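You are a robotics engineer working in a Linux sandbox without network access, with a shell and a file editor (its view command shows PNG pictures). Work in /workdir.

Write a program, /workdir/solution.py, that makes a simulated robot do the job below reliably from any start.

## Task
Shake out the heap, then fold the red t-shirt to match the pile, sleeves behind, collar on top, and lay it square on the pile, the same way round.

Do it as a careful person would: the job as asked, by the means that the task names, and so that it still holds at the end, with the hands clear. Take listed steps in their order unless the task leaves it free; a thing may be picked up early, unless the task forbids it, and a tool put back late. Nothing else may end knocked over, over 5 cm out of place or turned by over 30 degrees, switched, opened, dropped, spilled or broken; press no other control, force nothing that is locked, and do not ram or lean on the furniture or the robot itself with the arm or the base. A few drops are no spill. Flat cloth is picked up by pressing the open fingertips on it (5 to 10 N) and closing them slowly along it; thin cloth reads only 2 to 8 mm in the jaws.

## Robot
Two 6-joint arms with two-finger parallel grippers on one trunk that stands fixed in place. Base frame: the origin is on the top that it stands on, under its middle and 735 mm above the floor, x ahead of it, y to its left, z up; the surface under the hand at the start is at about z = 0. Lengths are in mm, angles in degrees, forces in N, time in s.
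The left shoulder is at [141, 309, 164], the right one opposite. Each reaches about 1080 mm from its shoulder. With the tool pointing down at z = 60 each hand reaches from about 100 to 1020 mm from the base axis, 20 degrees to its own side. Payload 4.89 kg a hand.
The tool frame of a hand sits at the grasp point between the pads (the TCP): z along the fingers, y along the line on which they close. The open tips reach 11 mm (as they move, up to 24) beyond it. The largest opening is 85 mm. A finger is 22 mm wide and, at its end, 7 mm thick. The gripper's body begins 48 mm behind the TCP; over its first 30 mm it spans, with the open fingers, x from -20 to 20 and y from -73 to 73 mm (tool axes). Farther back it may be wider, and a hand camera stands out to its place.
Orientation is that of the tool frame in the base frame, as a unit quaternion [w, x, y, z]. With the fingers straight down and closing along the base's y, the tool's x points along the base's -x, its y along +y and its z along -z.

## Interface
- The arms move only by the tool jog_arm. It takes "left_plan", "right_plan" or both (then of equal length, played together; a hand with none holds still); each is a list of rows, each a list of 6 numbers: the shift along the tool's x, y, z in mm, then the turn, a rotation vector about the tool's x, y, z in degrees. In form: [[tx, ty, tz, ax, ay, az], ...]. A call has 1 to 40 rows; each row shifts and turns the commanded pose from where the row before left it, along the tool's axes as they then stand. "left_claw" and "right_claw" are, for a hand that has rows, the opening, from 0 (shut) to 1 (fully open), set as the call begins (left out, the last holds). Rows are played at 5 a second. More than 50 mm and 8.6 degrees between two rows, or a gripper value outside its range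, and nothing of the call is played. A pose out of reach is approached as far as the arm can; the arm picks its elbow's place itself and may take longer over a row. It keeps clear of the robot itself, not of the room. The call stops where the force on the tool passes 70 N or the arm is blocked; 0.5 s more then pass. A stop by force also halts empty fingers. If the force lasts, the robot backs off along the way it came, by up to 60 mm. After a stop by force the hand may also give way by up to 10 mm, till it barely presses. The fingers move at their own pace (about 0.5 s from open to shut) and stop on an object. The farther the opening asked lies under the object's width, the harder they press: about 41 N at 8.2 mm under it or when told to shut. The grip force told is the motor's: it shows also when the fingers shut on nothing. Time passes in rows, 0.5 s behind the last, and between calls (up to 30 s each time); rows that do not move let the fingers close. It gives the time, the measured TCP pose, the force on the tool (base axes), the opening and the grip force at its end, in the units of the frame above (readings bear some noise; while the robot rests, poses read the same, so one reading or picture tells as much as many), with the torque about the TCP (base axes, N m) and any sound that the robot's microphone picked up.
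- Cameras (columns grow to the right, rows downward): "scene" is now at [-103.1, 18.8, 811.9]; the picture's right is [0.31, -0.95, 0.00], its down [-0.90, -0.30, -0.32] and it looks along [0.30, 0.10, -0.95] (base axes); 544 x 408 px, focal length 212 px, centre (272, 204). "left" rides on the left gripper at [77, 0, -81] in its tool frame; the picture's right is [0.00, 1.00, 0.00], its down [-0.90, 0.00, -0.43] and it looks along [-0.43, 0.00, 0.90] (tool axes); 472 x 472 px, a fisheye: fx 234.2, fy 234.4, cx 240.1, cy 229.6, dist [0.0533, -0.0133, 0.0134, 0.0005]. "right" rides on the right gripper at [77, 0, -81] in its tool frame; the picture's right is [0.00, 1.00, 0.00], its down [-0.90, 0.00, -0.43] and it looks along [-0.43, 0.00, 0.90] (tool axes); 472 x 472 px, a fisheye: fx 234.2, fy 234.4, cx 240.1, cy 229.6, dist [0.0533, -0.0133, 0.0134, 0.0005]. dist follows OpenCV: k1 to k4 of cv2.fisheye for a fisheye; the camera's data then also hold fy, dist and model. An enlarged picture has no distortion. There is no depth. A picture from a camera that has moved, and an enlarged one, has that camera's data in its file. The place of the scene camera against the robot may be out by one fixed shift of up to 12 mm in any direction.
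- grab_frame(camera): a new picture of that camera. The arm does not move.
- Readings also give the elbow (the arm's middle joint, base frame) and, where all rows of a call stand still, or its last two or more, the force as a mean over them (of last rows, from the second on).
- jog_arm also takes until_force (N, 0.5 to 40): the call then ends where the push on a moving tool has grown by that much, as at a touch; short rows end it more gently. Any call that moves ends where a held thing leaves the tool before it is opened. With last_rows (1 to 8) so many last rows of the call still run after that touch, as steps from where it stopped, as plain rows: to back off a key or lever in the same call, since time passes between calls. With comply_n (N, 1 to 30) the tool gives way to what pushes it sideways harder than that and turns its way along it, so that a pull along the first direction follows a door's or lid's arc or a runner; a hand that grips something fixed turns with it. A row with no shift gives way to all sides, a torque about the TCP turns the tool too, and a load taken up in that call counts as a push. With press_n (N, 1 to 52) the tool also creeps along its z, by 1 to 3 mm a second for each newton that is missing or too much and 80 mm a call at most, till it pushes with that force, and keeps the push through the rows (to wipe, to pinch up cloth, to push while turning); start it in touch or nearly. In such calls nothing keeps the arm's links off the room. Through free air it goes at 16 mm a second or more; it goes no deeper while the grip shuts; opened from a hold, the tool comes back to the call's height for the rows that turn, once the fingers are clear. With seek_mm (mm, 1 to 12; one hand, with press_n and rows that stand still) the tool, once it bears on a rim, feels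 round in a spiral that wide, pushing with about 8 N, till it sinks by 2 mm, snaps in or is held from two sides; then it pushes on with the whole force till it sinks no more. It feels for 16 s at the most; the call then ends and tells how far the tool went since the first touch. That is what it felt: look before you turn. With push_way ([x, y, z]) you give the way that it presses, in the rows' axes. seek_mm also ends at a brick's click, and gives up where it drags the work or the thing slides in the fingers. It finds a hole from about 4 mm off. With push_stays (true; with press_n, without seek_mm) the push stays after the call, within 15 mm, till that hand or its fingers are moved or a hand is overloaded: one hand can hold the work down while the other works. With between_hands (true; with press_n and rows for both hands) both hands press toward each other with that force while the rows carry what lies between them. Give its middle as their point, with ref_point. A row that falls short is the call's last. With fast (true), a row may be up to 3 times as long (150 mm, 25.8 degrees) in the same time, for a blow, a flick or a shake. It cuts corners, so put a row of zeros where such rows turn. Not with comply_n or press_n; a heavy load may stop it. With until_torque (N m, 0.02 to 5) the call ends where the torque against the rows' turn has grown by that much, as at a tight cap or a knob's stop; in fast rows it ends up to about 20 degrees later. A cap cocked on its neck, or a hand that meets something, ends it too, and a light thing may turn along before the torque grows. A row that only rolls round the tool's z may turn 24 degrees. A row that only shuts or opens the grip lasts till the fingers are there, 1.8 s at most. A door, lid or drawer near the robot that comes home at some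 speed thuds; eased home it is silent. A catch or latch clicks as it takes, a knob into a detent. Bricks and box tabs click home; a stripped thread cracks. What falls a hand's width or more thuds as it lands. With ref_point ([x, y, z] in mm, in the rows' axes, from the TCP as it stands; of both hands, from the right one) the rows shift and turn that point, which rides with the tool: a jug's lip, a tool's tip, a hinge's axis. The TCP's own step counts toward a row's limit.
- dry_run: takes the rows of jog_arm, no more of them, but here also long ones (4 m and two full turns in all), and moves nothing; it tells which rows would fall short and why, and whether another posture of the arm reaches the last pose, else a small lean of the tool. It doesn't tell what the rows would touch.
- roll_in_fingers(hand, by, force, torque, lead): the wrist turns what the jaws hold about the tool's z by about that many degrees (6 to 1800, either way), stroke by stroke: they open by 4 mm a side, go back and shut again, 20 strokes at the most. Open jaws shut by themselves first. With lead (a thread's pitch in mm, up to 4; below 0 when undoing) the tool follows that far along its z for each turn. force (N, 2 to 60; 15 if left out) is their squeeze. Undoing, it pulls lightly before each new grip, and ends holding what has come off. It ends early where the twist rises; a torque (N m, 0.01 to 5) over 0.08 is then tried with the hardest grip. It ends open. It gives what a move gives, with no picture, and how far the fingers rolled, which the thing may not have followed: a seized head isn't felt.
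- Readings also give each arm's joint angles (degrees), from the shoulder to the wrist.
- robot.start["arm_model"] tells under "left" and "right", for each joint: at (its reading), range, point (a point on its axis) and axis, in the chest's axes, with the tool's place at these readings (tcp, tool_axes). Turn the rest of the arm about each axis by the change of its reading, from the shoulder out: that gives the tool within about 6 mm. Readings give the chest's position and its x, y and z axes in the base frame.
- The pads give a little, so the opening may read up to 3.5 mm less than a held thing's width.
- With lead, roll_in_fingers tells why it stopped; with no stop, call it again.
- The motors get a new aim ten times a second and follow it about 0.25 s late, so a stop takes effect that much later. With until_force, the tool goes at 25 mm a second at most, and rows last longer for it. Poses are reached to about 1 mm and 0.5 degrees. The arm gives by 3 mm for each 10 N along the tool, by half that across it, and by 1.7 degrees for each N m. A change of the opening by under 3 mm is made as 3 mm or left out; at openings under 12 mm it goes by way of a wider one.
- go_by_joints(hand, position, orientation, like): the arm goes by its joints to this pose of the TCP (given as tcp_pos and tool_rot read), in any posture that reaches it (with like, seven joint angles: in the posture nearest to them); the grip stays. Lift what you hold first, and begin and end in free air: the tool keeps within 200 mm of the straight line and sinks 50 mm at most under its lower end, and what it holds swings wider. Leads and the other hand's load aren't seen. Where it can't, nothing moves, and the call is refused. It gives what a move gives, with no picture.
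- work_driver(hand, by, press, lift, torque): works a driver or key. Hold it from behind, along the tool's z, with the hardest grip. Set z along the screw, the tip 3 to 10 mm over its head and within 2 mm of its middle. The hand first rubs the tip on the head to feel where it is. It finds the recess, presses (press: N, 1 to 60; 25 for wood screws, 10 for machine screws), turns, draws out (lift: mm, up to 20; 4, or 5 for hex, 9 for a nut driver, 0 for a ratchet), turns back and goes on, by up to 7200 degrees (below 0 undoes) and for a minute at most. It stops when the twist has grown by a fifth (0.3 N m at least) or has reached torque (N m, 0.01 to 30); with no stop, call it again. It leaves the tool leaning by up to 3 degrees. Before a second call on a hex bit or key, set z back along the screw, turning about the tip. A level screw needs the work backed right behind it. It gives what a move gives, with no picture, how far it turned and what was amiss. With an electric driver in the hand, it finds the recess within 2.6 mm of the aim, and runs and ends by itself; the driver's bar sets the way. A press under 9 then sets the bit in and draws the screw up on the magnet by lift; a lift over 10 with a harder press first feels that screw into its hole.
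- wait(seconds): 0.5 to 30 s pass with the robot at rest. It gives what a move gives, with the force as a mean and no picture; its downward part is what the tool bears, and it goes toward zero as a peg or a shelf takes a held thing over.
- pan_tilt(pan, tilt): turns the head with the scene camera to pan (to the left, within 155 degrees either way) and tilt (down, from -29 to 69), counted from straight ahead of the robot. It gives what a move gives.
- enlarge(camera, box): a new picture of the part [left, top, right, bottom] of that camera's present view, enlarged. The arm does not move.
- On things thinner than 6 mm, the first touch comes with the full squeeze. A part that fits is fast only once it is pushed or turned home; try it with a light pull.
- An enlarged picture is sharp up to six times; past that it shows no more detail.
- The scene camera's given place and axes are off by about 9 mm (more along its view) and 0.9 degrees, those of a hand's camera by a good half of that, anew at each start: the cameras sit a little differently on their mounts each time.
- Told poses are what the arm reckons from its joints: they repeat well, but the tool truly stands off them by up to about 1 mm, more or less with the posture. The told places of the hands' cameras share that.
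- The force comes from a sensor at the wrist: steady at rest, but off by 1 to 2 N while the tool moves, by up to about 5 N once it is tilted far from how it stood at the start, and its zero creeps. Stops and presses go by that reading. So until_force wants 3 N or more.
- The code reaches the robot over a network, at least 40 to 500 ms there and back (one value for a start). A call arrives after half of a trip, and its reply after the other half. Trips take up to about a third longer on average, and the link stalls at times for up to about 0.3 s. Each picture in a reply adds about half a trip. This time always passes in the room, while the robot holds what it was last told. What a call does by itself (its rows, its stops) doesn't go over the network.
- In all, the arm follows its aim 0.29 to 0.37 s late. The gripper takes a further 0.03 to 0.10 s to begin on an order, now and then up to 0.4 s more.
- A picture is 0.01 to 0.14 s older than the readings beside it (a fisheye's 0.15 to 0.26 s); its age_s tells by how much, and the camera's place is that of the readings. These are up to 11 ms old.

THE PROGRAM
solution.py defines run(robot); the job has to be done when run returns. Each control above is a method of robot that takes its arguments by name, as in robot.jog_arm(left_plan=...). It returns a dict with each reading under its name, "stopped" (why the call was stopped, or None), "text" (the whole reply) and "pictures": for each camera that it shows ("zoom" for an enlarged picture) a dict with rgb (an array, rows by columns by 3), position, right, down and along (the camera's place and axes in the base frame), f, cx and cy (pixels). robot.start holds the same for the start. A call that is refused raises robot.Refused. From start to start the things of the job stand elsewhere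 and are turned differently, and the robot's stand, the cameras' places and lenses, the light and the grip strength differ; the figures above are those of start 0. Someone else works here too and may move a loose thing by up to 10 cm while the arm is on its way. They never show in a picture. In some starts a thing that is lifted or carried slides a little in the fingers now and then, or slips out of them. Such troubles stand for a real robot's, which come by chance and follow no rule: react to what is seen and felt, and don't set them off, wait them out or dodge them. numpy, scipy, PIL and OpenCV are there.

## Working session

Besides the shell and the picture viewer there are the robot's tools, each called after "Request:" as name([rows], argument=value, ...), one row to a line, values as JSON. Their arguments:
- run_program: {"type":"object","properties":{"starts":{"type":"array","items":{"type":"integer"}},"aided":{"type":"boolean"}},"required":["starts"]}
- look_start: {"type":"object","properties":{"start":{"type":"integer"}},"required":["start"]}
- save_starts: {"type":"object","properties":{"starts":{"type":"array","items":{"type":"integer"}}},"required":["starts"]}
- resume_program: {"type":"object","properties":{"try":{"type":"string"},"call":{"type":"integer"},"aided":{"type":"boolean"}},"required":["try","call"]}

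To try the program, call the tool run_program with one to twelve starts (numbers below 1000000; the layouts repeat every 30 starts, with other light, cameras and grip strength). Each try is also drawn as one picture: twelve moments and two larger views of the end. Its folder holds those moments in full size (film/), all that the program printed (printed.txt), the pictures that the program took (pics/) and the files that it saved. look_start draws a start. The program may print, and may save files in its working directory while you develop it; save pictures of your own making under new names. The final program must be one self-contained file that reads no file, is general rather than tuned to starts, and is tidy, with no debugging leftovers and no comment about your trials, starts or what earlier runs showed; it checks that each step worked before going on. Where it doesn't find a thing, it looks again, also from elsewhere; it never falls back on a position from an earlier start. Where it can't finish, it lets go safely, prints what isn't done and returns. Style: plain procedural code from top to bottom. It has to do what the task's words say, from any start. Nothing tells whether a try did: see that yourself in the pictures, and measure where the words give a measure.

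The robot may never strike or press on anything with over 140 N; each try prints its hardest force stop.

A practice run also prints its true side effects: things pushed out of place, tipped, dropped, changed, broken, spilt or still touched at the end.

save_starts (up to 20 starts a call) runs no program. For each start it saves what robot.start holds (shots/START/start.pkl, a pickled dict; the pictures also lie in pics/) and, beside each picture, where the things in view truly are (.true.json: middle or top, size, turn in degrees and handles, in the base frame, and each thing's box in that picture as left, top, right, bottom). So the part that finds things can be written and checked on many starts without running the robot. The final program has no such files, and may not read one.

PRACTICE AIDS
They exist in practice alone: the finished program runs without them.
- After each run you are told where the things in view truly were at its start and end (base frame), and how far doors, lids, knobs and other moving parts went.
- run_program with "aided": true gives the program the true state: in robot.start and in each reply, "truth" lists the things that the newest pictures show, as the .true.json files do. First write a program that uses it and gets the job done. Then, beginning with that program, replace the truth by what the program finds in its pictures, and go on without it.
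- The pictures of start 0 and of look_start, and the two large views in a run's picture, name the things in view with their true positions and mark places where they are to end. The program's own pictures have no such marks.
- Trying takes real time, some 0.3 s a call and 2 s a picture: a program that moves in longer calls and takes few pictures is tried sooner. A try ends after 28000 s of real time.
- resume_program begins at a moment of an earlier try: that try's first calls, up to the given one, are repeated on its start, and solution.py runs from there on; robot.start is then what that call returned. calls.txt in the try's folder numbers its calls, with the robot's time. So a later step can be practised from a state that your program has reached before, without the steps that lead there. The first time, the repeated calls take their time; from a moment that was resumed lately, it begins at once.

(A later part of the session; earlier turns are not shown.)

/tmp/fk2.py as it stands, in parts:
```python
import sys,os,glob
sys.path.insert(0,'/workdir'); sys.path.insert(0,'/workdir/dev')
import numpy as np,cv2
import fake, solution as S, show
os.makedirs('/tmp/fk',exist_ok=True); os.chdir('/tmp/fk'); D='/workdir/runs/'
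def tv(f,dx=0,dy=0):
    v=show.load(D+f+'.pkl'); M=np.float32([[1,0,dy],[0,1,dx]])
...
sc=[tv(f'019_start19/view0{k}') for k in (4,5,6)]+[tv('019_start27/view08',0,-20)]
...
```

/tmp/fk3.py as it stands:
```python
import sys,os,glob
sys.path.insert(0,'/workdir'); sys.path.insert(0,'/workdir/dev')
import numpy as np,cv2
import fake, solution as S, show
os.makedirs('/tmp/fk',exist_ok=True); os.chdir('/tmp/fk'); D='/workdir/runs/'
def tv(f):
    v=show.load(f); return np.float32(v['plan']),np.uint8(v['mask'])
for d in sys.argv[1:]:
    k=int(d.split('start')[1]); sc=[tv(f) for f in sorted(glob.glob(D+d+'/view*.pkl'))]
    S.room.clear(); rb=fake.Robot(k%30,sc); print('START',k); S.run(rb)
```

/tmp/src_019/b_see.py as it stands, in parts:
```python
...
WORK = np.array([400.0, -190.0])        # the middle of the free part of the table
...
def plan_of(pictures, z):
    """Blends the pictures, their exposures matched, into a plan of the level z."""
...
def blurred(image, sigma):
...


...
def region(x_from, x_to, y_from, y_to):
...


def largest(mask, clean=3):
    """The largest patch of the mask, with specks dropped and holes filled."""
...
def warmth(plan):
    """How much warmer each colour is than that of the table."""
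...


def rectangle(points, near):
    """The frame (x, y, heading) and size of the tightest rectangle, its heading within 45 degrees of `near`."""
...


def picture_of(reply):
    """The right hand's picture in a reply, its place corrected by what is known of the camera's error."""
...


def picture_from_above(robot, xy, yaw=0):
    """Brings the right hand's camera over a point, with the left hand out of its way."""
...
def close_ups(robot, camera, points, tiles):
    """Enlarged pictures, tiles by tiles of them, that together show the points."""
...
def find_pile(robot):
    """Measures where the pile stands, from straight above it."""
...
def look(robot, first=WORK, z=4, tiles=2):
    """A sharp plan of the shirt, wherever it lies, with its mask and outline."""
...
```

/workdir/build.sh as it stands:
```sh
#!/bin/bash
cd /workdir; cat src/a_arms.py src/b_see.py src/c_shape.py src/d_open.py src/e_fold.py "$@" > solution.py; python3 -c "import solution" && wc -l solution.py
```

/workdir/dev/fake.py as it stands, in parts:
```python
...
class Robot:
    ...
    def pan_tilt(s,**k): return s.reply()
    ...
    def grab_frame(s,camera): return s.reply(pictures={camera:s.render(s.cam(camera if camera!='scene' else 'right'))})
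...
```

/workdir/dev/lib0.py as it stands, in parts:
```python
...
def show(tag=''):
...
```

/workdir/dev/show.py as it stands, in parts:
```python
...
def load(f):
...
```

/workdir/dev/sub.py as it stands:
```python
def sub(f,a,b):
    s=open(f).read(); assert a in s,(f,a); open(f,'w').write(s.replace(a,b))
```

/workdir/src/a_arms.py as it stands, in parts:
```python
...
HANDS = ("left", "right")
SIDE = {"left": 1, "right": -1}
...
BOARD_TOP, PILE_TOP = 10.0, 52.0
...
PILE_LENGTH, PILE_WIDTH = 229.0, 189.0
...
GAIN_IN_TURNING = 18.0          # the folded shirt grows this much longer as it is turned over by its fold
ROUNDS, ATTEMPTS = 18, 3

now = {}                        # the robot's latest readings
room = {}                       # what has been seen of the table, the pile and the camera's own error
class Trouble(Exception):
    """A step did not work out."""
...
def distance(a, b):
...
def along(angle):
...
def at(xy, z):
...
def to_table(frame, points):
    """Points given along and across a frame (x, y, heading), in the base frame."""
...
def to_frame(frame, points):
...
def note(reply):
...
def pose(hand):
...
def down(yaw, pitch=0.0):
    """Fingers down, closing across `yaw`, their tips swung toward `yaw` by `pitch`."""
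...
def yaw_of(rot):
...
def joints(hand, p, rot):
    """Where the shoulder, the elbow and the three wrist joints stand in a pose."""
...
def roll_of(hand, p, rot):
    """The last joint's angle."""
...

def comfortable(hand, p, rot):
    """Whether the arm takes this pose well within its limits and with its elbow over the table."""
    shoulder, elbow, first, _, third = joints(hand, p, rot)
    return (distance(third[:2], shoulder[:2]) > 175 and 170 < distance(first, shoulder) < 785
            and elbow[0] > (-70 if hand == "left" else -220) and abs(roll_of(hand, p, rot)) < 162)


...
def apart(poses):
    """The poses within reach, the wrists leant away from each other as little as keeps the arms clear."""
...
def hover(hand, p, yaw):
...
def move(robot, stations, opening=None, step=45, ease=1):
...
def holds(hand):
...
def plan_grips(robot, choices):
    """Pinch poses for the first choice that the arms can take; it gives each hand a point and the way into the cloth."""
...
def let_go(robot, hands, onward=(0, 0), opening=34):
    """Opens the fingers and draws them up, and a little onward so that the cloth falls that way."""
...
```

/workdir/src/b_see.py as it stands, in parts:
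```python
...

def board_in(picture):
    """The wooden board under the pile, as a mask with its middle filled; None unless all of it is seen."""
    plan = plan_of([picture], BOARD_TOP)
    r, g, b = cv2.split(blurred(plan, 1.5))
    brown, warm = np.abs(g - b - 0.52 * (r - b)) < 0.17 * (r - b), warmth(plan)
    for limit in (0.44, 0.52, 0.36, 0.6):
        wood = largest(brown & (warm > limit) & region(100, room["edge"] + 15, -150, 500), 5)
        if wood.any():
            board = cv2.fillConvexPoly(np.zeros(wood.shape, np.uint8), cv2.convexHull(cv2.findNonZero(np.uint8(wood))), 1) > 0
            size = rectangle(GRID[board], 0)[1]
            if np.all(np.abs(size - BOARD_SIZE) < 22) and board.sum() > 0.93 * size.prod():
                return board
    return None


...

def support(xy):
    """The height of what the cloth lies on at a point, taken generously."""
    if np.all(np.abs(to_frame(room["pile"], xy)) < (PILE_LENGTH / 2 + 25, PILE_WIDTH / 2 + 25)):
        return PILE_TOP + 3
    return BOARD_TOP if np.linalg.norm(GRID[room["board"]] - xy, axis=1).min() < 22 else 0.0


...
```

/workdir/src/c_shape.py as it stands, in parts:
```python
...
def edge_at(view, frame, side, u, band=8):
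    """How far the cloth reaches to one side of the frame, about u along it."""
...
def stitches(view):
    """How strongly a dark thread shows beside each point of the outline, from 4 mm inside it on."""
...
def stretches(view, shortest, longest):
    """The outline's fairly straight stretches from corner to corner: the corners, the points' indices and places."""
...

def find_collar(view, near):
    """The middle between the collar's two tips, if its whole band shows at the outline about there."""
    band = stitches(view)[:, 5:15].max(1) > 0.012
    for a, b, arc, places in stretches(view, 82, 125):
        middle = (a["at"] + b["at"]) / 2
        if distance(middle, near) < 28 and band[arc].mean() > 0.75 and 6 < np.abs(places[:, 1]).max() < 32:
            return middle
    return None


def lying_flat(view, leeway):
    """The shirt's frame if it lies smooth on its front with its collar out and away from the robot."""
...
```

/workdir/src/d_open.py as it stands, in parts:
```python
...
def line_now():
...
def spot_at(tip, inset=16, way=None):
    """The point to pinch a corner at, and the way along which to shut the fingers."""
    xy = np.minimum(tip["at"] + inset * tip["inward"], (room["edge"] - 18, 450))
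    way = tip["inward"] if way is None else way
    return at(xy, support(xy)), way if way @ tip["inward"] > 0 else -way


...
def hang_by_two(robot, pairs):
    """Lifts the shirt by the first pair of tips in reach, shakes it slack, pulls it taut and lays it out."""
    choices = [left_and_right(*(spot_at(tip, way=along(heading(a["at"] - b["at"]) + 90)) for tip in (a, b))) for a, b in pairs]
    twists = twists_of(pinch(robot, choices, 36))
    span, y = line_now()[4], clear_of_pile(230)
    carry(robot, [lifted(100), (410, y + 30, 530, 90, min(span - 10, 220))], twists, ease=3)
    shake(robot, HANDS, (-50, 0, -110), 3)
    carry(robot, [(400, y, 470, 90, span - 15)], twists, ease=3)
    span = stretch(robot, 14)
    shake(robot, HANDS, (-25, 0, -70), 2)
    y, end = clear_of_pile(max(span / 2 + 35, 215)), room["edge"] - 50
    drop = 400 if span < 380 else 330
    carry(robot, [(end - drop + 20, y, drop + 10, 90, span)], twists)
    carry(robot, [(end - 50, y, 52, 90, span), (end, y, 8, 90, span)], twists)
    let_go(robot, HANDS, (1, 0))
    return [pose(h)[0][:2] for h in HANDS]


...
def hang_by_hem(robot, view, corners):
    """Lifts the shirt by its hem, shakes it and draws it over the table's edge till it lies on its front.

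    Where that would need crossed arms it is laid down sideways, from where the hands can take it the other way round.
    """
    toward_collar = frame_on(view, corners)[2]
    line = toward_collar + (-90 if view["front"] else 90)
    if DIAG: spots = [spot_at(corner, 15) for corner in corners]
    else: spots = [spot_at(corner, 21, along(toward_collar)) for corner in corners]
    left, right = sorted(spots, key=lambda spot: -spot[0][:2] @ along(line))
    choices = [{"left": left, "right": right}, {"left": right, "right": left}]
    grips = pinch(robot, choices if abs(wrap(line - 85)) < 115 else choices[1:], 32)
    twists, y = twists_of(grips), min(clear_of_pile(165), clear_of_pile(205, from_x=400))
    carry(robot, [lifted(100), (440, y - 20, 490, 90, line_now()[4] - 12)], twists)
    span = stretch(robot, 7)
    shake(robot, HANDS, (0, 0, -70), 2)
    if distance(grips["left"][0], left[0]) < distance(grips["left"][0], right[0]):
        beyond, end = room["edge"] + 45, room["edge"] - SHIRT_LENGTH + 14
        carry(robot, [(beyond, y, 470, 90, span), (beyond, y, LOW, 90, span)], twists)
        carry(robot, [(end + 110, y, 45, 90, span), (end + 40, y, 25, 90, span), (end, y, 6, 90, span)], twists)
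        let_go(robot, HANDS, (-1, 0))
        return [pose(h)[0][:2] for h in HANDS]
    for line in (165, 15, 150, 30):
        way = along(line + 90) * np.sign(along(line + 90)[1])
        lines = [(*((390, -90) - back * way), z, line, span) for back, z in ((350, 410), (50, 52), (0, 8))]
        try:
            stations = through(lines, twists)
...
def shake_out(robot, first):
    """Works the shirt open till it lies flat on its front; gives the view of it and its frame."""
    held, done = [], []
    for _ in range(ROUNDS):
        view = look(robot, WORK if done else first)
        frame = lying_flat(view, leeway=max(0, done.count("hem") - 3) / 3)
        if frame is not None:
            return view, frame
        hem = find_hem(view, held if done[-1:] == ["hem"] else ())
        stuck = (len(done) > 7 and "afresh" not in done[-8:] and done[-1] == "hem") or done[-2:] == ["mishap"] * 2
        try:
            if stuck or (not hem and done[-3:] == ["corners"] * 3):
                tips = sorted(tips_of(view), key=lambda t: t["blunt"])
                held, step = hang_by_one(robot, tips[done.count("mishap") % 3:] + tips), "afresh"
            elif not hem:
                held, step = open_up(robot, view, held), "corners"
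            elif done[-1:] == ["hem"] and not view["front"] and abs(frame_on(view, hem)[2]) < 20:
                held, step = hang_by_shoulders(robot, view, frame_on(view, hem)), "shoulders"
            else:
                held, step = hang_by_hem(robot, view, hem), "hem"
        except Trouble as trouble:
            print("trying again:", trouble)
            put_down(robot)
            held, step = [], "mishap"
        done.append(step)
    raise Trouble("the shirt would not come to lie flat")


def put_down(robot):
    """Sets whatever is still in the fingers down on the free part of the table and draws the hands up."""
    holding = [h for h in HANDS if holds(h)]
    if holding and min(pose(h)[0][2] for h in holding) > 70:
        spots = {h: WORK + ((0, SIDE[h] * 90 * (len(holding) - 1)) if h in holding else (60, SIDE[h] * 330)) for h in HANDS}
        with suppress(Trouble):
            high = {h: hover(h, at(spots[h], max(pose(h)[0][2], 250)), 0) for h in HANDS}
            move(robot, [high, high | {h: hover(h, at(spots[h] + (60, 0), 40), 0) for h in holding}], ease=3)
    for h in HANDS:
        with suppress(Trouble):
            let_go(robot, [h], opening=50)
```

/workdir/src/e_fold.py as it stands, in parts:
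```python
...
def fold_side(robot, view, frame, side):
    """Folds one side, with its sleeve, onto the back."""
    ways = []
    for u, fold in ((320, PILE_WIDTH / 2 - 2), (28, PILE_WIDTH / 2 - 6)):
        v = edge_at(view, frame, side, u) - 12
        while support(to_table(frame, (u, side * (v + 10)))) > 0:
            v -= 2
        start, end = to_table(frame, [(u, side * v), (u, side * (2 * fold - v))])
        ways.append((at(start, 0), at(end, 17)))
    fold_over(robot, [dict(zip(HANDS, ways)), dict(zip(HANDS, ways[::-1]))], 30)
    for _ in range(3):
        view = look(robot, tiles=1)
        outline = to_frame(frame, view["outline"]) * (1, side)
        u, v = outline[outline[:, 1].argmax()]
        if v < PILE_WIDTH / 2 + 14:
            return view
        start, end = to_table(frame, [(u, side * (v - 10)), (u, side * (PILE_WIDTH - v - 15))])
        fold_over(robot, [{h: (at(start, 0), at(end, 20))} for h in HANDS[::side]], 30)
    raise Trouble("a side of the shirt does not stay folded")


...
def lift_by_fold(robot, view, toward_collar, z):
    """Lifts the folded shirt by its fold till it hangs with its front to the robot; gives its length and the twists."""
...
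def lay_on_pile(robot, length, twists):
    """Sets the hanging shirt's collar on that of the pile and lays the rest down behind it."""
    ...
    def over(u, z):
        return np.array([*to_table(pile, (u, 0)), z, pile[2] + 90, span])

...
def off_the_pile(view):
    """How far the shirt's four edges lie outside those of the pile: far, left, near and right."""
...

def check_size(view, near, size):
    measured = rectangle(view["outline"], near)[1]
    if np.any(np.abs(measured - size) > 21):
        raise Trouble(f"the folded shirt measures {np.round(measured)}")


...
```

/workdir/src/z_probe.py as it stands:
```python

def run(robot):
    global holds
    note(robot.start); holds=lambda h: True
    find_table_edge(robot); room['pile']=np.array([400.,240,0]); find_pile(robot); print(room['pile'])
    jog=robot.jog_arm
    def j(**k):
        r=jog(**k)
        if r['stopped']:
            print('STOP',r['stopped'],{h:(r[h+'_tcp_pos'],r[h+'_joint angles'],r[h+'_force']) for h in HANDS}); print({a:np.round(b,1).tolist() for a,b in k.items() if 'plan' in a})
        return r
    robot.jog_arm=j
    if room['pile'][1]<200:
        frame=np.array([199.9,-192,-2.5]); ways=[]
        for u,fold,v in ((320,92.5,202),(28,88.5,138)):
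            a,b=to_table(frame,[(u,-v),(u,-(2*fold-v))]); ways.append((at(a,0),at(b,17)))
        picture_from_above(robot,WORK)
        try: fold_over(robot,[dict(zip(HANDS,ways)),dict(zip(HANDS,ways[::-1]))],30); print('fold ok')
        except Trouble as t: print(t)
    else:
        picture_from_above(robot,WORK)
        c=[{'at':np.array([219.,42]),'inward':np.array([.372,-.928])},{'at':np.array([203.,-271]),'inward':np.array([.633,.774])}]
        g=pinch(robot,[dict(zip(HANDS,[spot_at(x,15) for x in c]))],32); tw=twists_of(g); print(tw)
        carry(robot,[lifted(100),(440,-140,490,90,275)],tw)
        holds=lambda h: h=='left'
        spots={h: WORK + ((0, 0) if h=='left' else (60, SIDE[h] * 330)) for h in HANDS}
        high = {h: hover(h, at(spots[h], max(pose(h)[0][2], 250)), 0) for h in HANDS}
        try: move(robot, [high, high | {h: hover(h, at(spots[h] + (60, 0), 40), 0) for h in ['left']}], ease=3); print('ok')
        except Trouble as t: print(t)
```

```bash
cd /workdir; ./build.sh; cat > /tmp/g.py <<'E'
import sys; sys.path.insert(0,'/workdir/dev')
import show,fake,numpy as np
S=show.S
rb=fake.Robot(5,[]); S.note(rb.start); S.room['edge']=619; S.room['pile']=rb.pile
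S.room['board']=np.all(np.abs(S.to_frame(rb.board,S.GRID))<(140,125),-1)
S.picture_from_above=None
S.move(rb,[{'left':S.hover('left',(540,260,350),-10),'right':S.hover('right',(477,-190,375),0)}],40)
for L,R in (((437,126,10),(340,-146,0)),((441,118,10),(348,-145,0)),((409,127,10),(190,-74,0))):
  for way in ((.469,-.883),(.67,-.74)):
    g=S.plan_grips(rb,[{'left':(np.array(L,float),np.array(way)),'right':(np.array(R,float),np.array([.96,.277]))}])
    p,r=g['left']; print(np.round(p),'yaw',round(S.yaw_of(r)),'fingers',np.round(r.apply(S.UP),2),'cam',np.round(p+r.apply([77,0,-104])),'knuckles',[np.round(p+r.apply([0,s*62,-60])).tolist() for s in(1,-1)],'first',np.round(S.joints('left',p,r)[2]))
E
python3 /tmp/g.py
```

```text
1005 solution.py
[437. 126.  10.] yaw 28 fingers [ 0.  0. -1.] cam [369.  90. 114.] knuckles [[408.0, 181.0, 70.0], [466.0, 71.0, 70.0]] first [394. 287. 275.]
[437. 126.  10.] yaw 42 fingers [ 0.  0. -1.] cam [380.  74. 114.] knuckles [[395.0, 172.0, 70.0], [479.0, 80.0, 70.0]] first [394. 287. 275.]
[441. 118.  10.] yaw 28 fingers [ 0.  0. -1.] cam [373.  82. 114.] knuckles [[412.0, 173.0, 70.0], [470.0, 63.0, 70.0]] first [400. 280. 275.]
[441. 118.  10.] yaw 42 fingers [ 0.  0. -1.] cam [384.  66. 114.] knuckles [[399.0, 164.0, 70.0], [483.0, 72.0, 70.0]] first [400. 280. 275.]
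[409. 127.  10.] yaw 28 fingers [ 0.  0. -1.] cam [341.  91. 114.] knuckles [[380.0, 182.0, 70.0], [438.0, 72.0, 70.0]] first [369. 289. 275.]
[409. 127.  10.] yaw 42 fingers [ 0.  0. -1.] cam [352.  75. 114.] knuckles [[367.0, 173.0, 70.0], [451.0, 81.0, 70.0]] first [369. 289. 275.]
```

```bash
cd /workdir; python3 - <<'E'
import cv2,glob,numpy as np
fs=sorted(glob.glob('runs/021_start35/film/*.png')); print(fs)
ims=[cv2.imread(f) for f in fs[3:9]]
cv2.imwrite('/tmp/t.png',np.vstack([np.hstack(ims[:3]),np.hstack(ims[3:])]))
E
```

```text
['runs/021_start35/film/00_0s.png', 'runs/021_start35/film/01_26s.png', 'runs/021_start35/film/02_52s.png', 'runs/021_start35/film/03_77s.png', 'runs/021_start35/film/04_92s.png', 'runs/021_start35/film/05_118s.png', 'runs/021_start35/film/06_140s.png', 'runs/021_start35/film/07_178s.png', 'runs/021_start35/film/08_203s.png', 'runs/021_start35/film/09_244s.png', 'runs/021_start35/film/10_280s.png', 'runs/021_start35/film/11_323s.png']
```

View /tmp/t.png

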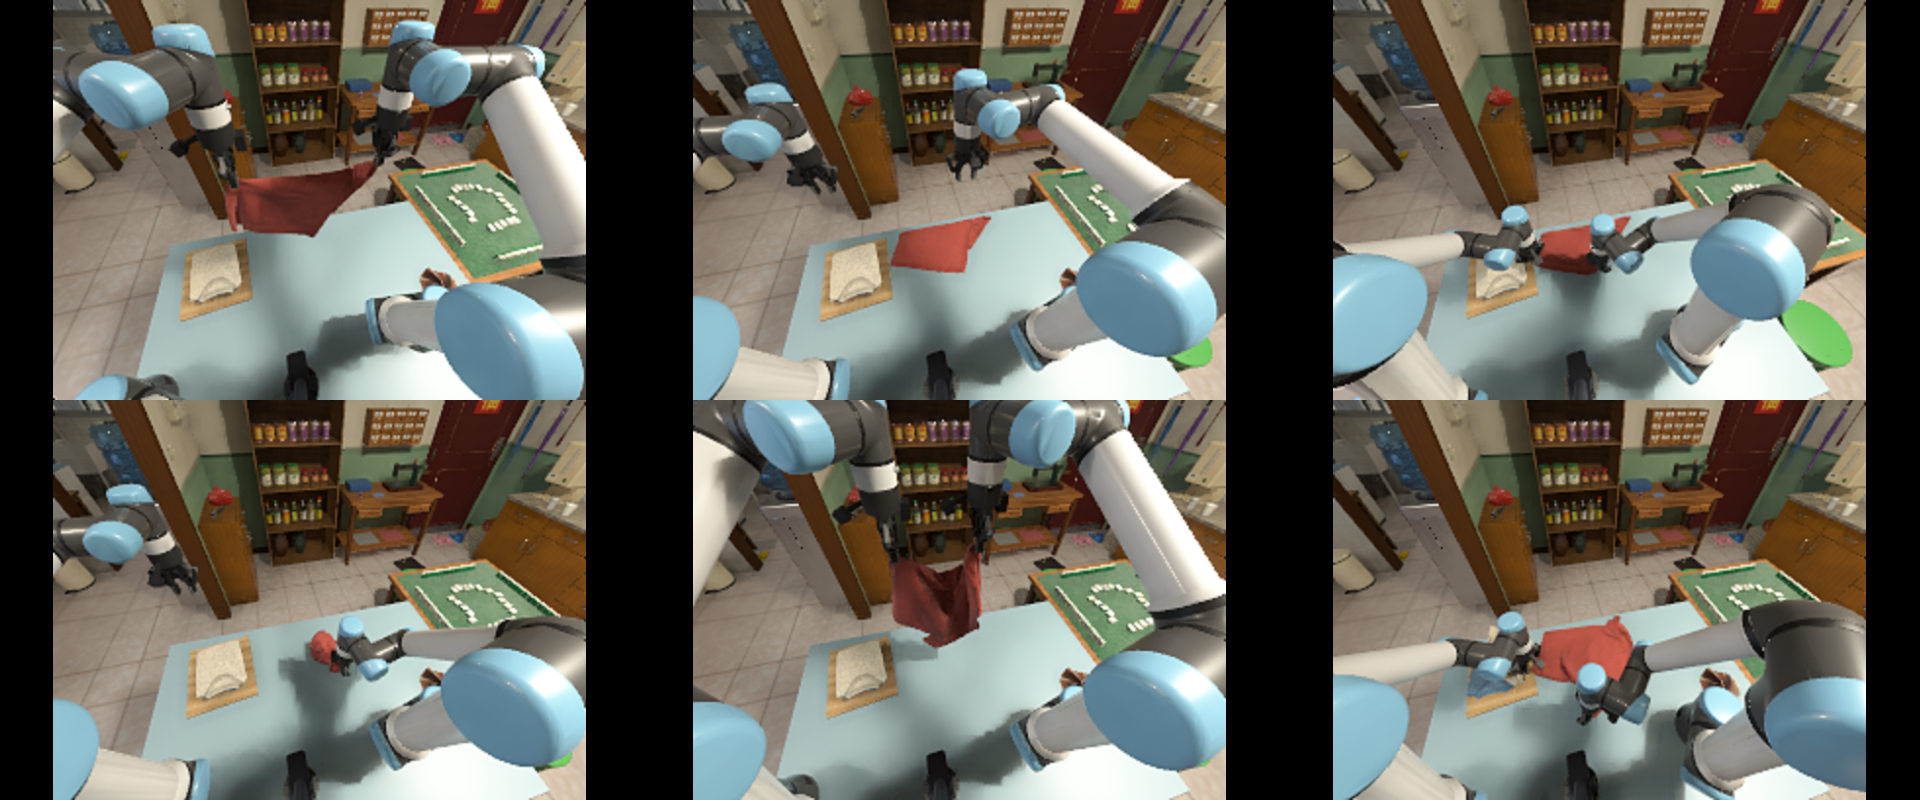

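```bash
cd /workdir; cp -r src /tmp/src_021; python3 - <<'E'
import sys; sys.path.insert(0,'dev')
from sub import sub
A,B,C,D,F=[f'src/{n}.py' for n in ('a_arms','b_see','c_shape','d_open','e_fold')]
sub(A,'''def comfortable(hand, p, rot):
    """Whether the arm takes this pose well within its limits and with its elbow over the table."""
    shoulder, elbow, first, _, third = joints(hand, p, rot)
    return (distance(third[:2], shoulder[:2]) > 175 and 170 < distance(first, shoulder) < 785
            and elbow[0] > (-70 if hand == "left" else -220) and abs(roll_of(hand, p, rot)) < 162)
''','''def gap_to_pile(points):
    """How far the points are from the pile, if that has been found."""
    if "pile" not in room:
        return np.inf
    places = np.c_[np.abs(to_frame(room["pile"], points[:, :2])), points[:, 2]]
    return np.linalg.norm(np.maximum(places - (PILE_LENGTH / 2, PILE_WIDTH / 2, PILE_TOP), 0), axis=1)


def comfortable(hand, p, rot):
    """Whether the arm takes this pose well within its limits, with its elbow over the table and clear of the pile."""
    shoulder, elbow, first, _, third = joints(hand, p, rot)
    knuckles_and_camera = p + rot.apply([(0, 30, -58), (0, -30, -58), (77, 0, -104)])
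    return (distance(third[:2], shoulder[:2]) > 175 and 170 < distance(first, shoulder) < 785 and first[2] > 100
            and elbow[0] > (-70 if hand == "left" else -220) and abs(roll_of(hand, p, rot)) < 162
            and np.all(gap_to_pile(np.vstack([knuckles_and_camera, first])) > (30, 30, 45, 105)))
''')
sub(B,'''axis=1).min() < 22 else 0.0''','''axis=1).min() < 28 else 0.0''')
sub(B,'''def board_in(picture):
    """The wooden board under the pile, as a mask with its middle filled; None unless all of it is seen."""
    plan = plan_of([picture], BOARD_TOP)
    r, g, b = cv2.split(blurred(plan, 1.5))
    brown, warm = np.abs(g - b - 0.52 * (r - b)) < 0.17 * (r - b), warmth(plan)
    for limit in (0.44, 0.52, 0.36, 0.6):
        wood = largest(brown & (warm > limit) & region(100, room["edge"] + 15, -150, 500), 5)
        if wood.any():
''','''def woodiness(picture):
    """The warmth of what is brown on the pile's side of the table."""
    plan = plan_of([picture], BOARD_TOP)
    r, g, b = cv2.split(blurred(plan, 1.5))
    return warmth(plan) * (np.abs(g - b - 0.52 * (r - b)) < 0.17 * (r - b)) * region(100, room["edge"] + 15, -150, 500)


def board_in(picture):
    """The wooden board under the pile, as a mask with its middle filled; None unless all of it is seen."""
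    warm = woodiness(picture)
    for limit in (0.44, 0.52, 0.36, 0.6):
        wood = largest(warm > limit, 5)
        if wood.any():
''')
sub(B,'''def support(xy):''','''def pile_has_moved(robot):
    """Whether wood shows on the table well outside of where the board was."""
    wood = woodiness(picture_from_above(robot, room["pile"][:2])) > 0.5
    wood = ndimage.binary_opening(wood & region(100, room["edge"] - 5, -150, 460), iterations=3)
    return np.sum(wood & ~ndimage.binary_dilation(room["board"], iterations=10)) > 1500


def support(xy):''')
sub(D,'''    """The point to pinch a corner at, and the way along which to shut the fingers."""
    xy = np.minimum(tip["at"] + inset * tip["inward"], (room["edge"] - 18, 450))
''','''    """The point to pinch a corner at, further in where it lies by the pile, and the way along which to shut the fingers."""
    points = [np.minimum(tip["at"] + depth * tip["inward"], (room["edge"] - 18, 450)) for depth in range(inset, 70, 4)]
    xy = next((p for p in points if support(p) == 0), points[-1])
''')
sub(D,'''    if DIAG: spots = [spot_at(corner, 15) for corner in corners]
    else: spots = [spot_at(corner, 21, along(toward_collar)) for corner in corners]
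''','''    spots = [spot_at(corner, 21, along(toward_collar)) for corner in corners]
''')
sub(D,'(beyond, y, LOW, 90, span)','(beyond, y, 260, 90, span)')
sub(D,'max(span / 2 + 35, 215)','max(span / 2 + 55, 215)')
s=open(D).read(); i=s.index('def put_down')
s=s[:i]+'''def put_down(robot):
    """Lowers what still hangs from the fingers onto the free part of the table, and draws the hands up."""
    for _ in range(3):
        holding = [h for h in HANDS if holds(h)]
        if holding and max(pose(h)[0][2] for h in holding) > 70:
            half = min(line_now()[4], 260) / 2 * (len(holding) - 1)
            idle = {h: (np.array([500, WORK[1] + SIDE[h] * 400, 450]), down(0)) for h in HANDS}
            with suppress(Trouble, robot.Refused):
                move(robot, [apart(idle | {h: (at(WORK + (0, SIDE[h] * half), z), down(0)) for h in holding})
                             for z in (600, 40)], ease=3)
    for h in HANDS:
        with suppress(Trouble, robot.Refused):
            let_go(robot, [h], opening=50)
'''
open(D,'w').write(s)
sub(D,'''        except Trouble as trouble:
            print("trying again:", trouble)''','''        except (Trouble, robot.Refused) as trouble:
            print("trying again:", trouble)''')
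sub(F,'''        except Trouble as trouble:''','''        except (Trouble, robot.Refused) as trouble:''')
sub(F,'(u, side * (v + 10)))) > 0','(u, side * (v + 4)))) > 0')
E
./build.sh; cat > /tmp/c.py <<'E'
import sys,glob; sys.path.insert(0,'/workdir/dev')
import show,numpy as np,cv2
S=show.S
ims=[]
for d in sorted(glob.glob('/workdir/runs/02[1]_start*'))+['/workdir/runs/019_start%d'%k for k in (18,20,27)]:
    v=show.load(sorted(glob.glob(d+'/view*.pkl'))[-1])
    if v['truth']['centre'][2]<50: continue
    pile=v['pile']; near=S.to_table(pile,(-114,0)); c=S.find_collar(v,near)
    band=S.stitches(v)[:,5:15].max(1)>0.012
    print(d[-10:],None if c is None else np.round(S.to_frame(pile,c)),[(np.round(S.to_frame(pile,(a['at']+b['at'])/2)).tolist(),round(S.distance(a['at'],b['at'])),round(band[arc].mean(),2),round(np.abs(pl[:,1]).max())) for a,b,arc,pl in S.stretches(v,70,135) if S.distance((a['at']+b['at'])/2,near)<45])
E
python3 /tmp/c.py
```

```text
1029 solution.py
21_start30 None [([-104.0, -9.0], 135, np.float64(0.62), 16)]
21_start31 None [([-109.0, 3.0], 105, np.float64(0.75), 14)]
21_start32 None [([-99.0, -5.0], 103, np.float64(0.74), 14)]
21_start33 [-104.    8.] [([-104.0, 8.0], 96, np.float64(0.8), 14)]
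21_start34 [-111.   -4.] [([-104.0, 11.0], 133, np.float64(0.62), 11), ([-98.0, -17.0], 130, np.float64(0.61), 22), ([-111.0, -4.0], 102, np.float64(0.76), 14)]
21_start36 [-106.    8.] [([-106.0, 8.0], 102, np.float64(0.85), 15)]
21_start37 [-105.    9.] [([-105.0, 9.0], 102, np.float64(0.85), 15)]
21_start39 [-116.    9.] [([-116.0, 9.0], 98, np.float64(0.77), 12)]
21_start40 None [([-96.0, 15.0], 104, np.float64(0.73), 15), ([-93.0, 4.0], 128, np.float64(0.6), 13)]
21_start41 None [([-97.0, -20.0], 122, np.float64(0.7), 12)]
19_start18 [-114.  -19.] [([-114.0, -19.0], 106, np.float64(0.77), 14)]
19_start20 [-118.   -9.] [([-118.0, -9.0], 105, np.float64(0.78), 15)]
19_start27 [-114.    6.] [([-114.0, 6.0], 105, np.float64(0.79), 15)]
```

```bash
cd /workdir; python3 - <<'E'
import sys; sys.path.insert(0,'dev')
from sub import sub
A,B,C,D,F=[f'src/{n}.py' for n in ('a_arms','b_see','c_shape','d_open','e_fold')]
sub(A,'ROUNDS, ATTEMPTS','''DRIFT_IN_LAYING = (7.0, 3.0)    # and settles this far beyond and to the left of where it is set down
ROUNDS, ATTEMPTS''')
sub(C,'''def find_collar(view, near):
    """The middle between the collar's two tips, if its whole band shows at the outline about there."""
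    band = stitches(view)[:, 5:15].max(1) > 0.012
    for a, b, arc, places in stretches(view, 82, 125):
        middle = (a["at"] + b["at"]) / 2
        if distance(middle, near) < 28 and band[arc].mean() > 0.75 and 6 < np.abs(places[:, 1]).max() < 32:
''','''def find_collar(view, near):
    """The middle between the collar's two tips, if its band shows at the outline about there.

    From the front, less of the band runs along the outline, and what lies behind may stand out beside its tips.
    """
    band = stitches(view)[:, 5:15].max(1) > 0.012
    widest, share = (142, 0.5) if view["front"] else (125, 0.75)
    for a, b, arc, places in stretches(view, 82, widest):
        middle = (a["at"] + b["at"]) / 2
        if distance(middle, near) < 28 and band[arc].mean() > share and 6 < np.abs(places[:, 1]).max() < 32:
''')
sub(F,'''        return np.array([*to_table(pile, (u, 0)), z, pile[2] + 90, span])''','''        return np.array([*to_table(pile, np.subtract((u, 0), DRIFT_IN_LAYING)), z, pile[2] + 90, span])''')
s=open(F).read(); i=s.index('def check_size'); j=s.index('def run(')
s=s[:i]+'''def sticking_out(view, toward_fold):
    """How far any cloth stands out beyond the run of the folded shirt's two sides and of its fold."""
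    frame, _ = rectangle(view["outline"], toward_fold)
    edges = [[edge_at(view, frame + (0, 0, turn), 1, u, band=2) for u in range(-80, 81, 4)] for turn in (0, -90, 180)]
    return np.max(np.max(edges, 1) - np.median(edges, 1))


def collar_shows(view):
    frame, (length, _) = rectangle(view["outline"], room["pile"][2])
    return find_collar(view, to_table(frame, (-length / 2, 0))) is not None


def check_size(view, near, size):
    measured = rectangle(view["outline"], near)[1]
    if np.any(np.abs(measured - size) > 22):
        raise Trouble(f"the folded shirt measures {np.round(measured)}")


def stack(robot, toward_collar):
    """Turns the folded shirt over onto the pile, and lays it anew while it lies off the pile's edges."""
    find_pile(robot)
    view, z = look(robot, z=14, tiles=1), 4
    check_size(view, toward_collar, (PILE_LENGTH - GAIN_IN_TURNING, PILE_WIDTH))
    for allowed in (17, 19, 22):
        lay_on_pile(robot, *lift_by_fold(robot, view, toward_collar, z))
        if pile_has_moved(robot):
            raise Trouble("the pile is no longer where it was")
        view = look(robot, room["pile"][:2], z=PILE_TOP + 14)
        if not view["front"]:
            raise Trouble("the shirt's front is not on top")
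        if np.abs(off_the_pile(view)).max() < allowed and sticking_out(view, room["pile"][2]) < 15 and collar_shows(view):
            check_size(view, room["pile"][2], (PILE_LENGTH, PILE_WIDTH))
            return
        toward_collar, z = room["pile"][2] + 180, PILE_TOP + 4
    raise Trouble("the shirt does not lie neatly on the pile")


'''+s[j:]
open(F,'w').write(s)
E
./build.sh; cat > /tmp/c.py <<'E'
import sys,glob; sys.path.insert(0,'/workdir/dev')
import show,numpy as np,cv2
S=show.S
for d in sorted(glob.glob('/workdir/runs/02[1]_start*'))+['/workdir/runs/019_start%d'%k for k in (18,20,27)]:
    v=show.load(sorted(glob.glob(d+'/view*.pkl'))[-1])
    if v['truth']['centre'][2]<50: continue
    b=[t for t in v['all'] if 'board' in t['name']][0]; bf=np.r_[b['centre'][:2],b['yaw']-90]
    out=[]
    import geo
    f=sorted(glob.glob(d+'/pics/*_right.png'))[-1]; pic=geo.load(f)
    S.picture_from_above=lambda *a:pic
    for sh in ((0,0,0),(20,0,0),(0,-20,0),(-50,50,0)):
        S.room['board']=np.all(np.abs(S.to_frame(bf+sh,S.GRID))<(140,125),-1); out.append(bool(S.pile_has_moved(None)))
    print(d[-10:],S.collar_shows(v),round(S.sticking_out(v,v['pile'][2]),1),out)
E
python3 /tmp/c.py
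```

```text
1048 solution.py
21_start30 True 8.0 [False, False, False, True]
21_start31 True 8.3 [False, True, True, True]
21_start32 True 7.3 [False, False, True, True]
21_start33 True 8.2 [False, False, True, True]
21_start34 True 12.4 [False, False, False, True]
21_start36 True 6.2 [False, False, False, True]
21_start37 True 3.2 [False, True, False, True]
21_start39 True 3.0 [False, False, False, True]
21_start40 True 4.1 [False, False, False, True]
21_start41 True 4.4 [False, True, False, True]
19_start18 True 5.0 [False, True, False, True]
19_start20 True 5.1 [False, True, False, True]
19_start27 True 5.6 [False, True, False, True]
```

```bash
cd /workdir; python3 - <<'E'
import sys; sys.path.insert(0,'dev')
from sub import sub
sub('src/b_see.py','''-150, 460), iterations=3)
    return np.sum(wood & ~ndimage.binary_dilation(room["board"], iterations=10)) > 1500''','''-150, 460), iterations=3)
    return np.sum(wood & ~ndimage.binary_dilation(room["board"], iterations=8)) > 900''')
E
./build.sh; sed -i 's/((0,0,0),(20,0,0),(0,-20,0),(-50,50,0))/((0,0,0),(5,5,0),(-5,-5,0),(20,0,0),(0,-20,0),(-50,50,0))/' /tmp/c.py; python3 /tmp/c.py
cat > src/z_dbg.py <<'E'


# ================= DEV ONLY
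import time, pickle
DBG={'n':0,'t0':time.time()}
def _red():
    t=[t for t in now.get('truth',[]) if 'red' in t['name']]
    return t[0] if t else None
_log=open('log.txt','a')
def _say(*a): print(f"[{now['time']:.0f}s/{time.time()-DBG['t0']:.0f}]",*a,file=_log,flush=True)
def _hands(): return ' '.join(f"{h[0]}:{np.round(pose(h)[0]).astype(int).tolist()} Fz{now[h+'_force'][2]} w{now[h+'_gripper_width']} g{now[h+'_grasp_force']}" for h in HANDS if now[h+'_gripper_width']<25)
_view_of=view_of
def view_of(pictures,z):
    v=_view_of(pictures,z); DBG['n']+=1; t=_red()
    pickle.dump({'cams':[{k:x for k,x in p.items()} for p in pictures],'z':z,'truth':now.get('truth'),'edge':room['edge'],'pile':room.get('pile'),'time':now['time']},open(f"view{DBG['n']:02d}.pkl",'wb'))
    _say('view',DBG['n'],'area',v['mask'].sum()//100,'front',v['front'],'open',t and t['lies_open'],'top',t and t['top_z'])
    return v
def _wrap(name,before=None,after=None):
    f=globals()[name]
    def g(*a,**k):
        if before: before(*a,**k)
        r=f(*a,**k)
        if after: after(r,*a,**k)
        return r
    globals()[name]=g
for _n in ('hang_by_one','hang_by_two','hang_by_hem','hang_by_shoulders','fold_side','fold_hem','lay_on_pile','put_down'):
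    _wrap(_n,before=lambda *a,_n=_n,**k:_say(_n))
_wrap('pinch',after=lambda r,*a,**k:_say('  pinched',_hands()))
_wrap('let_go',before=lambda *a,**k:_say('  release',_hands()))
_wrap('stretch',after=lambda r,*a:_say('  span',round(r)))
_wrap('find_table_edge',after=lambda r,robot:(_say('edge',room['edge']),robot.pan_tilt(pan=-5,tilt=50)))
_wrap('find_pile',after=lambda r,*a:_say('pile',np.round(room['pile'],1),[(t['centre'],t['yaw']-90) for t in now.get('truth',[]) if 'cream' in t['name']]))
_wrap('lying_flat',after=lambda r,*a,**k:r is not None and _say('flat',np.round(r,1)))
_wrap('find_camera_error',after=lambda r,*a:_say('camerr',np.round(room.get('camera error',0),1)))
_wrap('off_the_pile',after=lambda r,*a:_say('off pile',np.round(r)))
_wrap('sticking_out',after=lambda r,*a:_say('stick',np.round(r)))
_wrap('collar_shows',after=lambda r,*a:_say('collar',r))
_wrap('lift_by_fold',after=lambda r,*a:_say('  lifted',round(r[0]),_hands()))
_wrap('fold_over',before=lambda robot,ch,*a:_say('  fold_over',[np.round(e[0]).astype(int).tolist() for e in ch[0].values()]))
_wrap('press',after=lambda r,robot,hands,rows,opening:opening and _say('  pressed',[(int(pose(h)[0][2]),now[h+'_force'][2]) for h in hands]))
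_wrap('check_size',before=lambda view,near,size:_say('size',np.round(rectangle(view['outline'],near)[1])))
_wrap('note',after=lambda r,*a:r.get('stopped') and _say('STOP',r['stopped'],_hands()))
def _sides(robot):
    p=room['pile']
    for name,off,yaw in (('side',(0,-330),p[2]+90),('near',(-300,-150),p[2]+27)):
        try:
            move(robot,[{'right':(at(to_table(p,off),260),down(yaw,35))},{'right':(at(to_table(p,off),170),down(yaw,40))}])
            pic=picture_of(robot.grab_frame(camera='right'))
            pts=np.array([at(to_table(p,(a,b)),z) for a in(-130,130) for b in(-110,110) for z in(10,100)])
            cv2.imwrite(name+'.png',close_ups(robot,pic,pts,1)[0]['rgb'][...,::-1])
            move(robot,[{'right':(at(to_table(p,off),300),down(yaw,10))}])
        except Exception as e: _say('sides',e)
        break
_run=run; _stack=stack
def stack(robot,*a):
    _stack(robot,*a)
    if DBG.pop('redo',0): _sides(robot); raise Trouble('forced redo')
def run(robot):
    global ROUNDS,ATTEMPTS
    note(robot.start); k=int(robot.start['right_tcp_pos'][0]*10); DBG['redo']=k%4==0; _say('redo',DBG['redo'])
    ROUNDS,ATTEMPTS=12,2
    _run(robot); _sides(robot)
E
./build.sh src/z_dbg.py; (time python3 /tmp/fk2.py 0 4 8 9 13 17 21 26) 2>&1 | tail -40; (time python3 /tmp/fk3.py 021_start35 021_start38 021_start34) 2>&1 | tail -30
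```

```text
1048 solution.py
21_start30 True 8.0 [False, False, True, False, False, True]
21_start31 True 8.3 [False, False, False, True, True, True]
21_start32 True 7.3 [False, False, False, True, True, True]
21_start33 True 8.2 [False, False, False, True, True, True]
21_start34 True 12.4 [False, False, False, True, False, True]
21_start36 True 6.2 [False, False, False, True, False, True]
21_start37 True 3.2 [False, False, False, True, False, True]
21_start39 True 3.0 [False, False, False, True, True, True]
21_start40 True 4.1 [False, False, False, False, False, True]
21_start41 True 4.4 [False, False, False, True, False, True]
19_start18 True 5.0 [False, False, False, True, True, True]
19_start20 True 5.1 [False, False, False, True, True, True]
19_start27 True 5.6 [False, False, False, True, True, True]
1110 solution.py
START 0 [419. 274.  -9.]
Traceback (most recent call last):
  File "/tmp/fk2.py", line 18, in <module>
    S.room.clear(); S.run(rb)
                    ~~~~~^^^^
  File "/workdir/solution.py", line 1110, in run
    _run(robot); _sides(robot)
    ~~~~^^^^^^^
  File "/workdir/solution.py", line 1035, in run
    find_table_edge(robot)
    ~~~~~~~~~~~~~~~^^^^^^^
  File "/workdir/solution.py", line 1070, in g
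    r=f(*a,**k)
  File "/workdir/solution.py", line 442, in find_table_edge
    warm = warmth(plan_of([picture_from_above(robot, WORK)], 0))[:, 240:740]
                           ~~~~~~~~~~~~~~~~~~^^^^^^^^^^^^^
  File "/workdir/solution.py", line 427, in picture_from_above
    move(robot, [{"left": hover("left", aside, -10), "right": hover("right", at(xy + 77 * along(yaw), 375), yaw)}], 40)
                          ~~~~~^^^^^^^^^^^^^^^^^^^^
  File "/workdir/solution.py", line 180, in hover
    return within_reach(hand, np.asarray(p, float), down(yaw))
  File "/workdir/solution.py", line 164, in within_reach
    if comfortable(hand, p, leant):
       ~~~~~~~~~~~^^^^^^^^^^^^^^^^
  File "/workdir/solution.py", line 142, in comfortable
    and np.all(gap_to_pile(np.vstack([knuckles_and_camera, first])) > (30, 30, 45, 105)))
               ^^^^^^^^^^^^^^^^^^^^^^^^^^^^^^^^^^^^^^^^^^^^^^^^^^^^^^^^^^^^^^^^^^^^^^^^
TypeError: '>' not supported between instances of 'float' and 'tuple'

real	0m1.555s
user	0m1.632s
sys	0m0.177s
  File "/tmp/fk3.py", line 10, in <module>
    S.room.clear(); rb=fake.Robot(k%30,sc); print('START',k); S.run(rb)
                                                              ~~~~~^^^^
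  File "/workdir/solution.py", line 1110, in run
    _run(robot); _sides(robot)
    ~~~~^^^^^^^
  File "/workdir/solution.py", line 1035, in run
    find_table_edge(robot)
    ~~~~~~~~~~~~~~~^^^^^^^
  File "/workdir/solution.py", line 1070, in g
    r=f(*a,**k)
  File "/workdir/solution.py", line 442, in find_table_edge
    warm = warmth(plan_of([picture_from_above(robot, WORK)], 0))[:, 240:740]
                           ~~~~~~~~~~~~~~~~~~^^^^^^^^^^^^^
  File "/workdir/solution.py", line 427, in picture_from_above
    move(robot, [{"left": hover("left", aside, -10), "right": hover("right", at(xy + 77 * along(yaw), 375), yaw)}], 40)
                          ~~~~~^^^^^^^^^^^^^^^^^^^^
  File "/workdir/solution.py", line 180, in hover
    return within_reach(hand, np.asarray(p, float), down(yaw))
  File "/workdir/solution.py", line 164, in within_reach
    if comfortable(hand, p, leant):
       ~~~~~~~~~~~^^^^^^^^^^^^^^^^
  File "/workdir/solution.py", line 142, in comfortable
    and np.all(gap_to_pile(np.vstack([knuckles_and_camera, first])) > (30, 30, 45, 105)))
               ^^^^^^^^^^^^^^^^^^^^^^^^^^^^^^^^^^^^^^^^^^^^^^^^^^^^^^^^^^^^^^^^^^^^^^^^
TypeError: '>' not supported between instances of 'float' and 'tuple'

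real	0m3.492s
user	0m3.466s
sys	0m0.311s
```

```bash
cd /workdir; python3 - <<'E'
import sys; sys.path.insert(0,'dev')
from sub import sub
sub('src/b_see.py','iterations=8)) > 900','iterations=11)) > 900')
sub('src/a_arms.py','        return np.inf\n','        return np.full(len(points), np.inf)\n')
E
./build.sh src/z_dbg.py; rm -f /tmp/fk/log.txt log.txt; (time python3 /tmp/fk2.py 0 4 8 9 13 17 21 26) 2>&1 | tail -40; (time python3 /tmp/fk3.py 021_start35 021_start38 021_start34) 2>&1 | tail -30; grep -c . log.txt
```

```text
1110 solution.py
START 0 [419. 274.  -9.]
this attempt failed: the shirt does not lie neatly on the pile
this attempt failed: the shirt would not come to lie flat
not done: the shirt does not lie folded on the pile
START 4 [384. 213.  -9.]
this attempt failed: the shirt does not lie neatly on the pile
this attempt failed: the shirt would not come to lie flat
not done: the shirt does not lie folded on the pile
START 8 [439. 182.   9.]
this attempt failed: the shirt does not lie neatly on the pile
this attempt failed: the shirt would not come to lie flat
not done: the shirt does not lie folded on the pile
START 9 [460. 284.   0.]
this attempt failed: the shirt does not lie neatly on the pile
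this attempt failed: the shirt would not come to lie flat
not done: the shirt does not lie folded on the pile
START 13 [394. 254.   2.]
this attempt failed: the shirt does not lie neatly on the pile
this attempt failed: the shirt would not come to lie flat
not done: the shirt does not lie folded on the pile
START 17 [366. 290. -15.]
this attempt failed: the shirt does not lie neatly on the pile
this attempt failed: the shirt would not come to lie flat
not done: the shirt does not lie folded on the pile
START 21 [408. 267.  30.]
this attempt failed: the shirt does not lie neatly on the pile
this attempt failed: the shirt would not come to lie flat
not done: the shirt does not lie folded on the pile
START 26 [389. 238.   4.]
this attempt failed: the shirt does not lie neatly on the pile
this attempt failed: the shirt would not come to lie flat
not done: the shirt does not lie folded on the pile

real	3m45.528s
user	3m39.054s
sys	0m8.491s
   !! clearance 6 scene 14 [ 454. -150.  128.] [ 477. -190.  398.]
   !! clearance -11 scene 14 [ 462. -113.  150.] [ 477. -190.  398.]
   !! clearance 6 scene 15 [ 454. -150.  128.] [ 477. -190.  398.]
this attempt failed: a side of the shirt does not stay folded
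   !! clearance 6 scene 15 [ 454. -150.  128.] [ 477. -190.  398.]
   !! clearance -83 scene 15 [ 454. -150.  218.] [ 477. -190.  398.]
   !! clearance -11 scene 15 [ 463. -109.  234.] [ 477. -190.  479.]
   !! clearance 6 scene 24 [ 457. -151.  128.] [ 477. -190.  398.]
   !! clearance -12 scene 24 [ 464. -113.  150.] [ 477. -190.  398.]
   !! clearance 6 scene 25 [ 457. -151.  128.] [ 477. -190.  398.]
   !! clearance -12 scene 25 [ 464. -113.  150.] [ 477. -190.  398.]
   !! clearance 6 scene 26 [ 457. -151.  128.] [ 477. -190.  398.]
this attempt failed: a side of the shirt does not stay folded
   !! clearance 6 scene 26 [ 457. -151.  128.] [ 477. -190.  398.]
   !! clearance -82 scene 26 [ 457. -151.  218.] [ 477. -190.  398.]
not done: the shirt does not lie folded on the pile
   !! clearance -10 scene 26 [ 457. -151.  218.] [ 476. -182.  472.]
   !! clearance -65 scene 26 [ 457. -151.  218.] [459. -81. 222.]
START 38
this attempt failed: a side of the shirt does not stay folded
this attempt failed: the shirt would not come to lie flat
not done: the shirt does not lie folded on the pile
START 34
this attempt failed: the folded shirt measures [203. 173.]
this attempt failed: the shirt would not come to lie flat
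not done: the shirt does not lie folded on the pile

real	1m41.660s
user	1m41.191s
sys	0m2.100s
1366
```

```bash
cd /workdir; python3 - <<'E'
import sys; sys.path.insert(0,'dev')
from sub import sub
sub('src/e_fold.py','[{h: (at(start, 0), at(end, 20))} for h in HANDS[::side]], 30)','[{"right": (at(start, 0), at(end, 20))}], 30)')
sub('src/d_open.py','''    for h in HANDS:
        with suppress(Trouble, robot.Refused):
            let_go(robot, [h], opening=50)''','''    with suppress(Trouble, robot.Refused):
        let_go(robot, HANDS, opening=50)''')
E
./build.sh src/z_dbg.py; grep -E 'off pile|stick|collar' log.txt | head -8; rm -f log.txt;  (python3 /tmp/fk3.py 021_start35 021_start32 019_start22) 2>&1 | tail -30; grep STOP log.txt; rm -f log.txt
```

```text
1109 solution.py
[96s/8] off pile [-27. -23. -25. -17.]
[117s/9] off pile [-27. -23. -25. -17.]
[138s/11] off pile [-27. -23. -25. -17.]
[95s/38] off pile [-26. -21. -27. -19.]
[116s/39] off pile [-26. -21. -26. -19.]
[137s/41] off pile [-26. -21. -26. -19.]
[95s/63] off pile [-27. -21. -26. -19.]
[116s/64] off pile [-27. -21. -26. -19.]
START 35
this attempt failed: a side of the shirt does not stay folded
this attempt failed: a side of the shirt does not stay folded
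not done: the shirt does not lie folded on the pile
START 32
this attempt failed: the folded shirt measures [194. 175.]
this attempt failed: the shirt would not come to lie flat
not done: the shirt does not lie folded on the pile
START 22
this attempt failed: the folded shirt measures [442. 203.]
this attempt failed: the shirt would not come to lie flat
not done: the shirt does not lie folded on the pile
```

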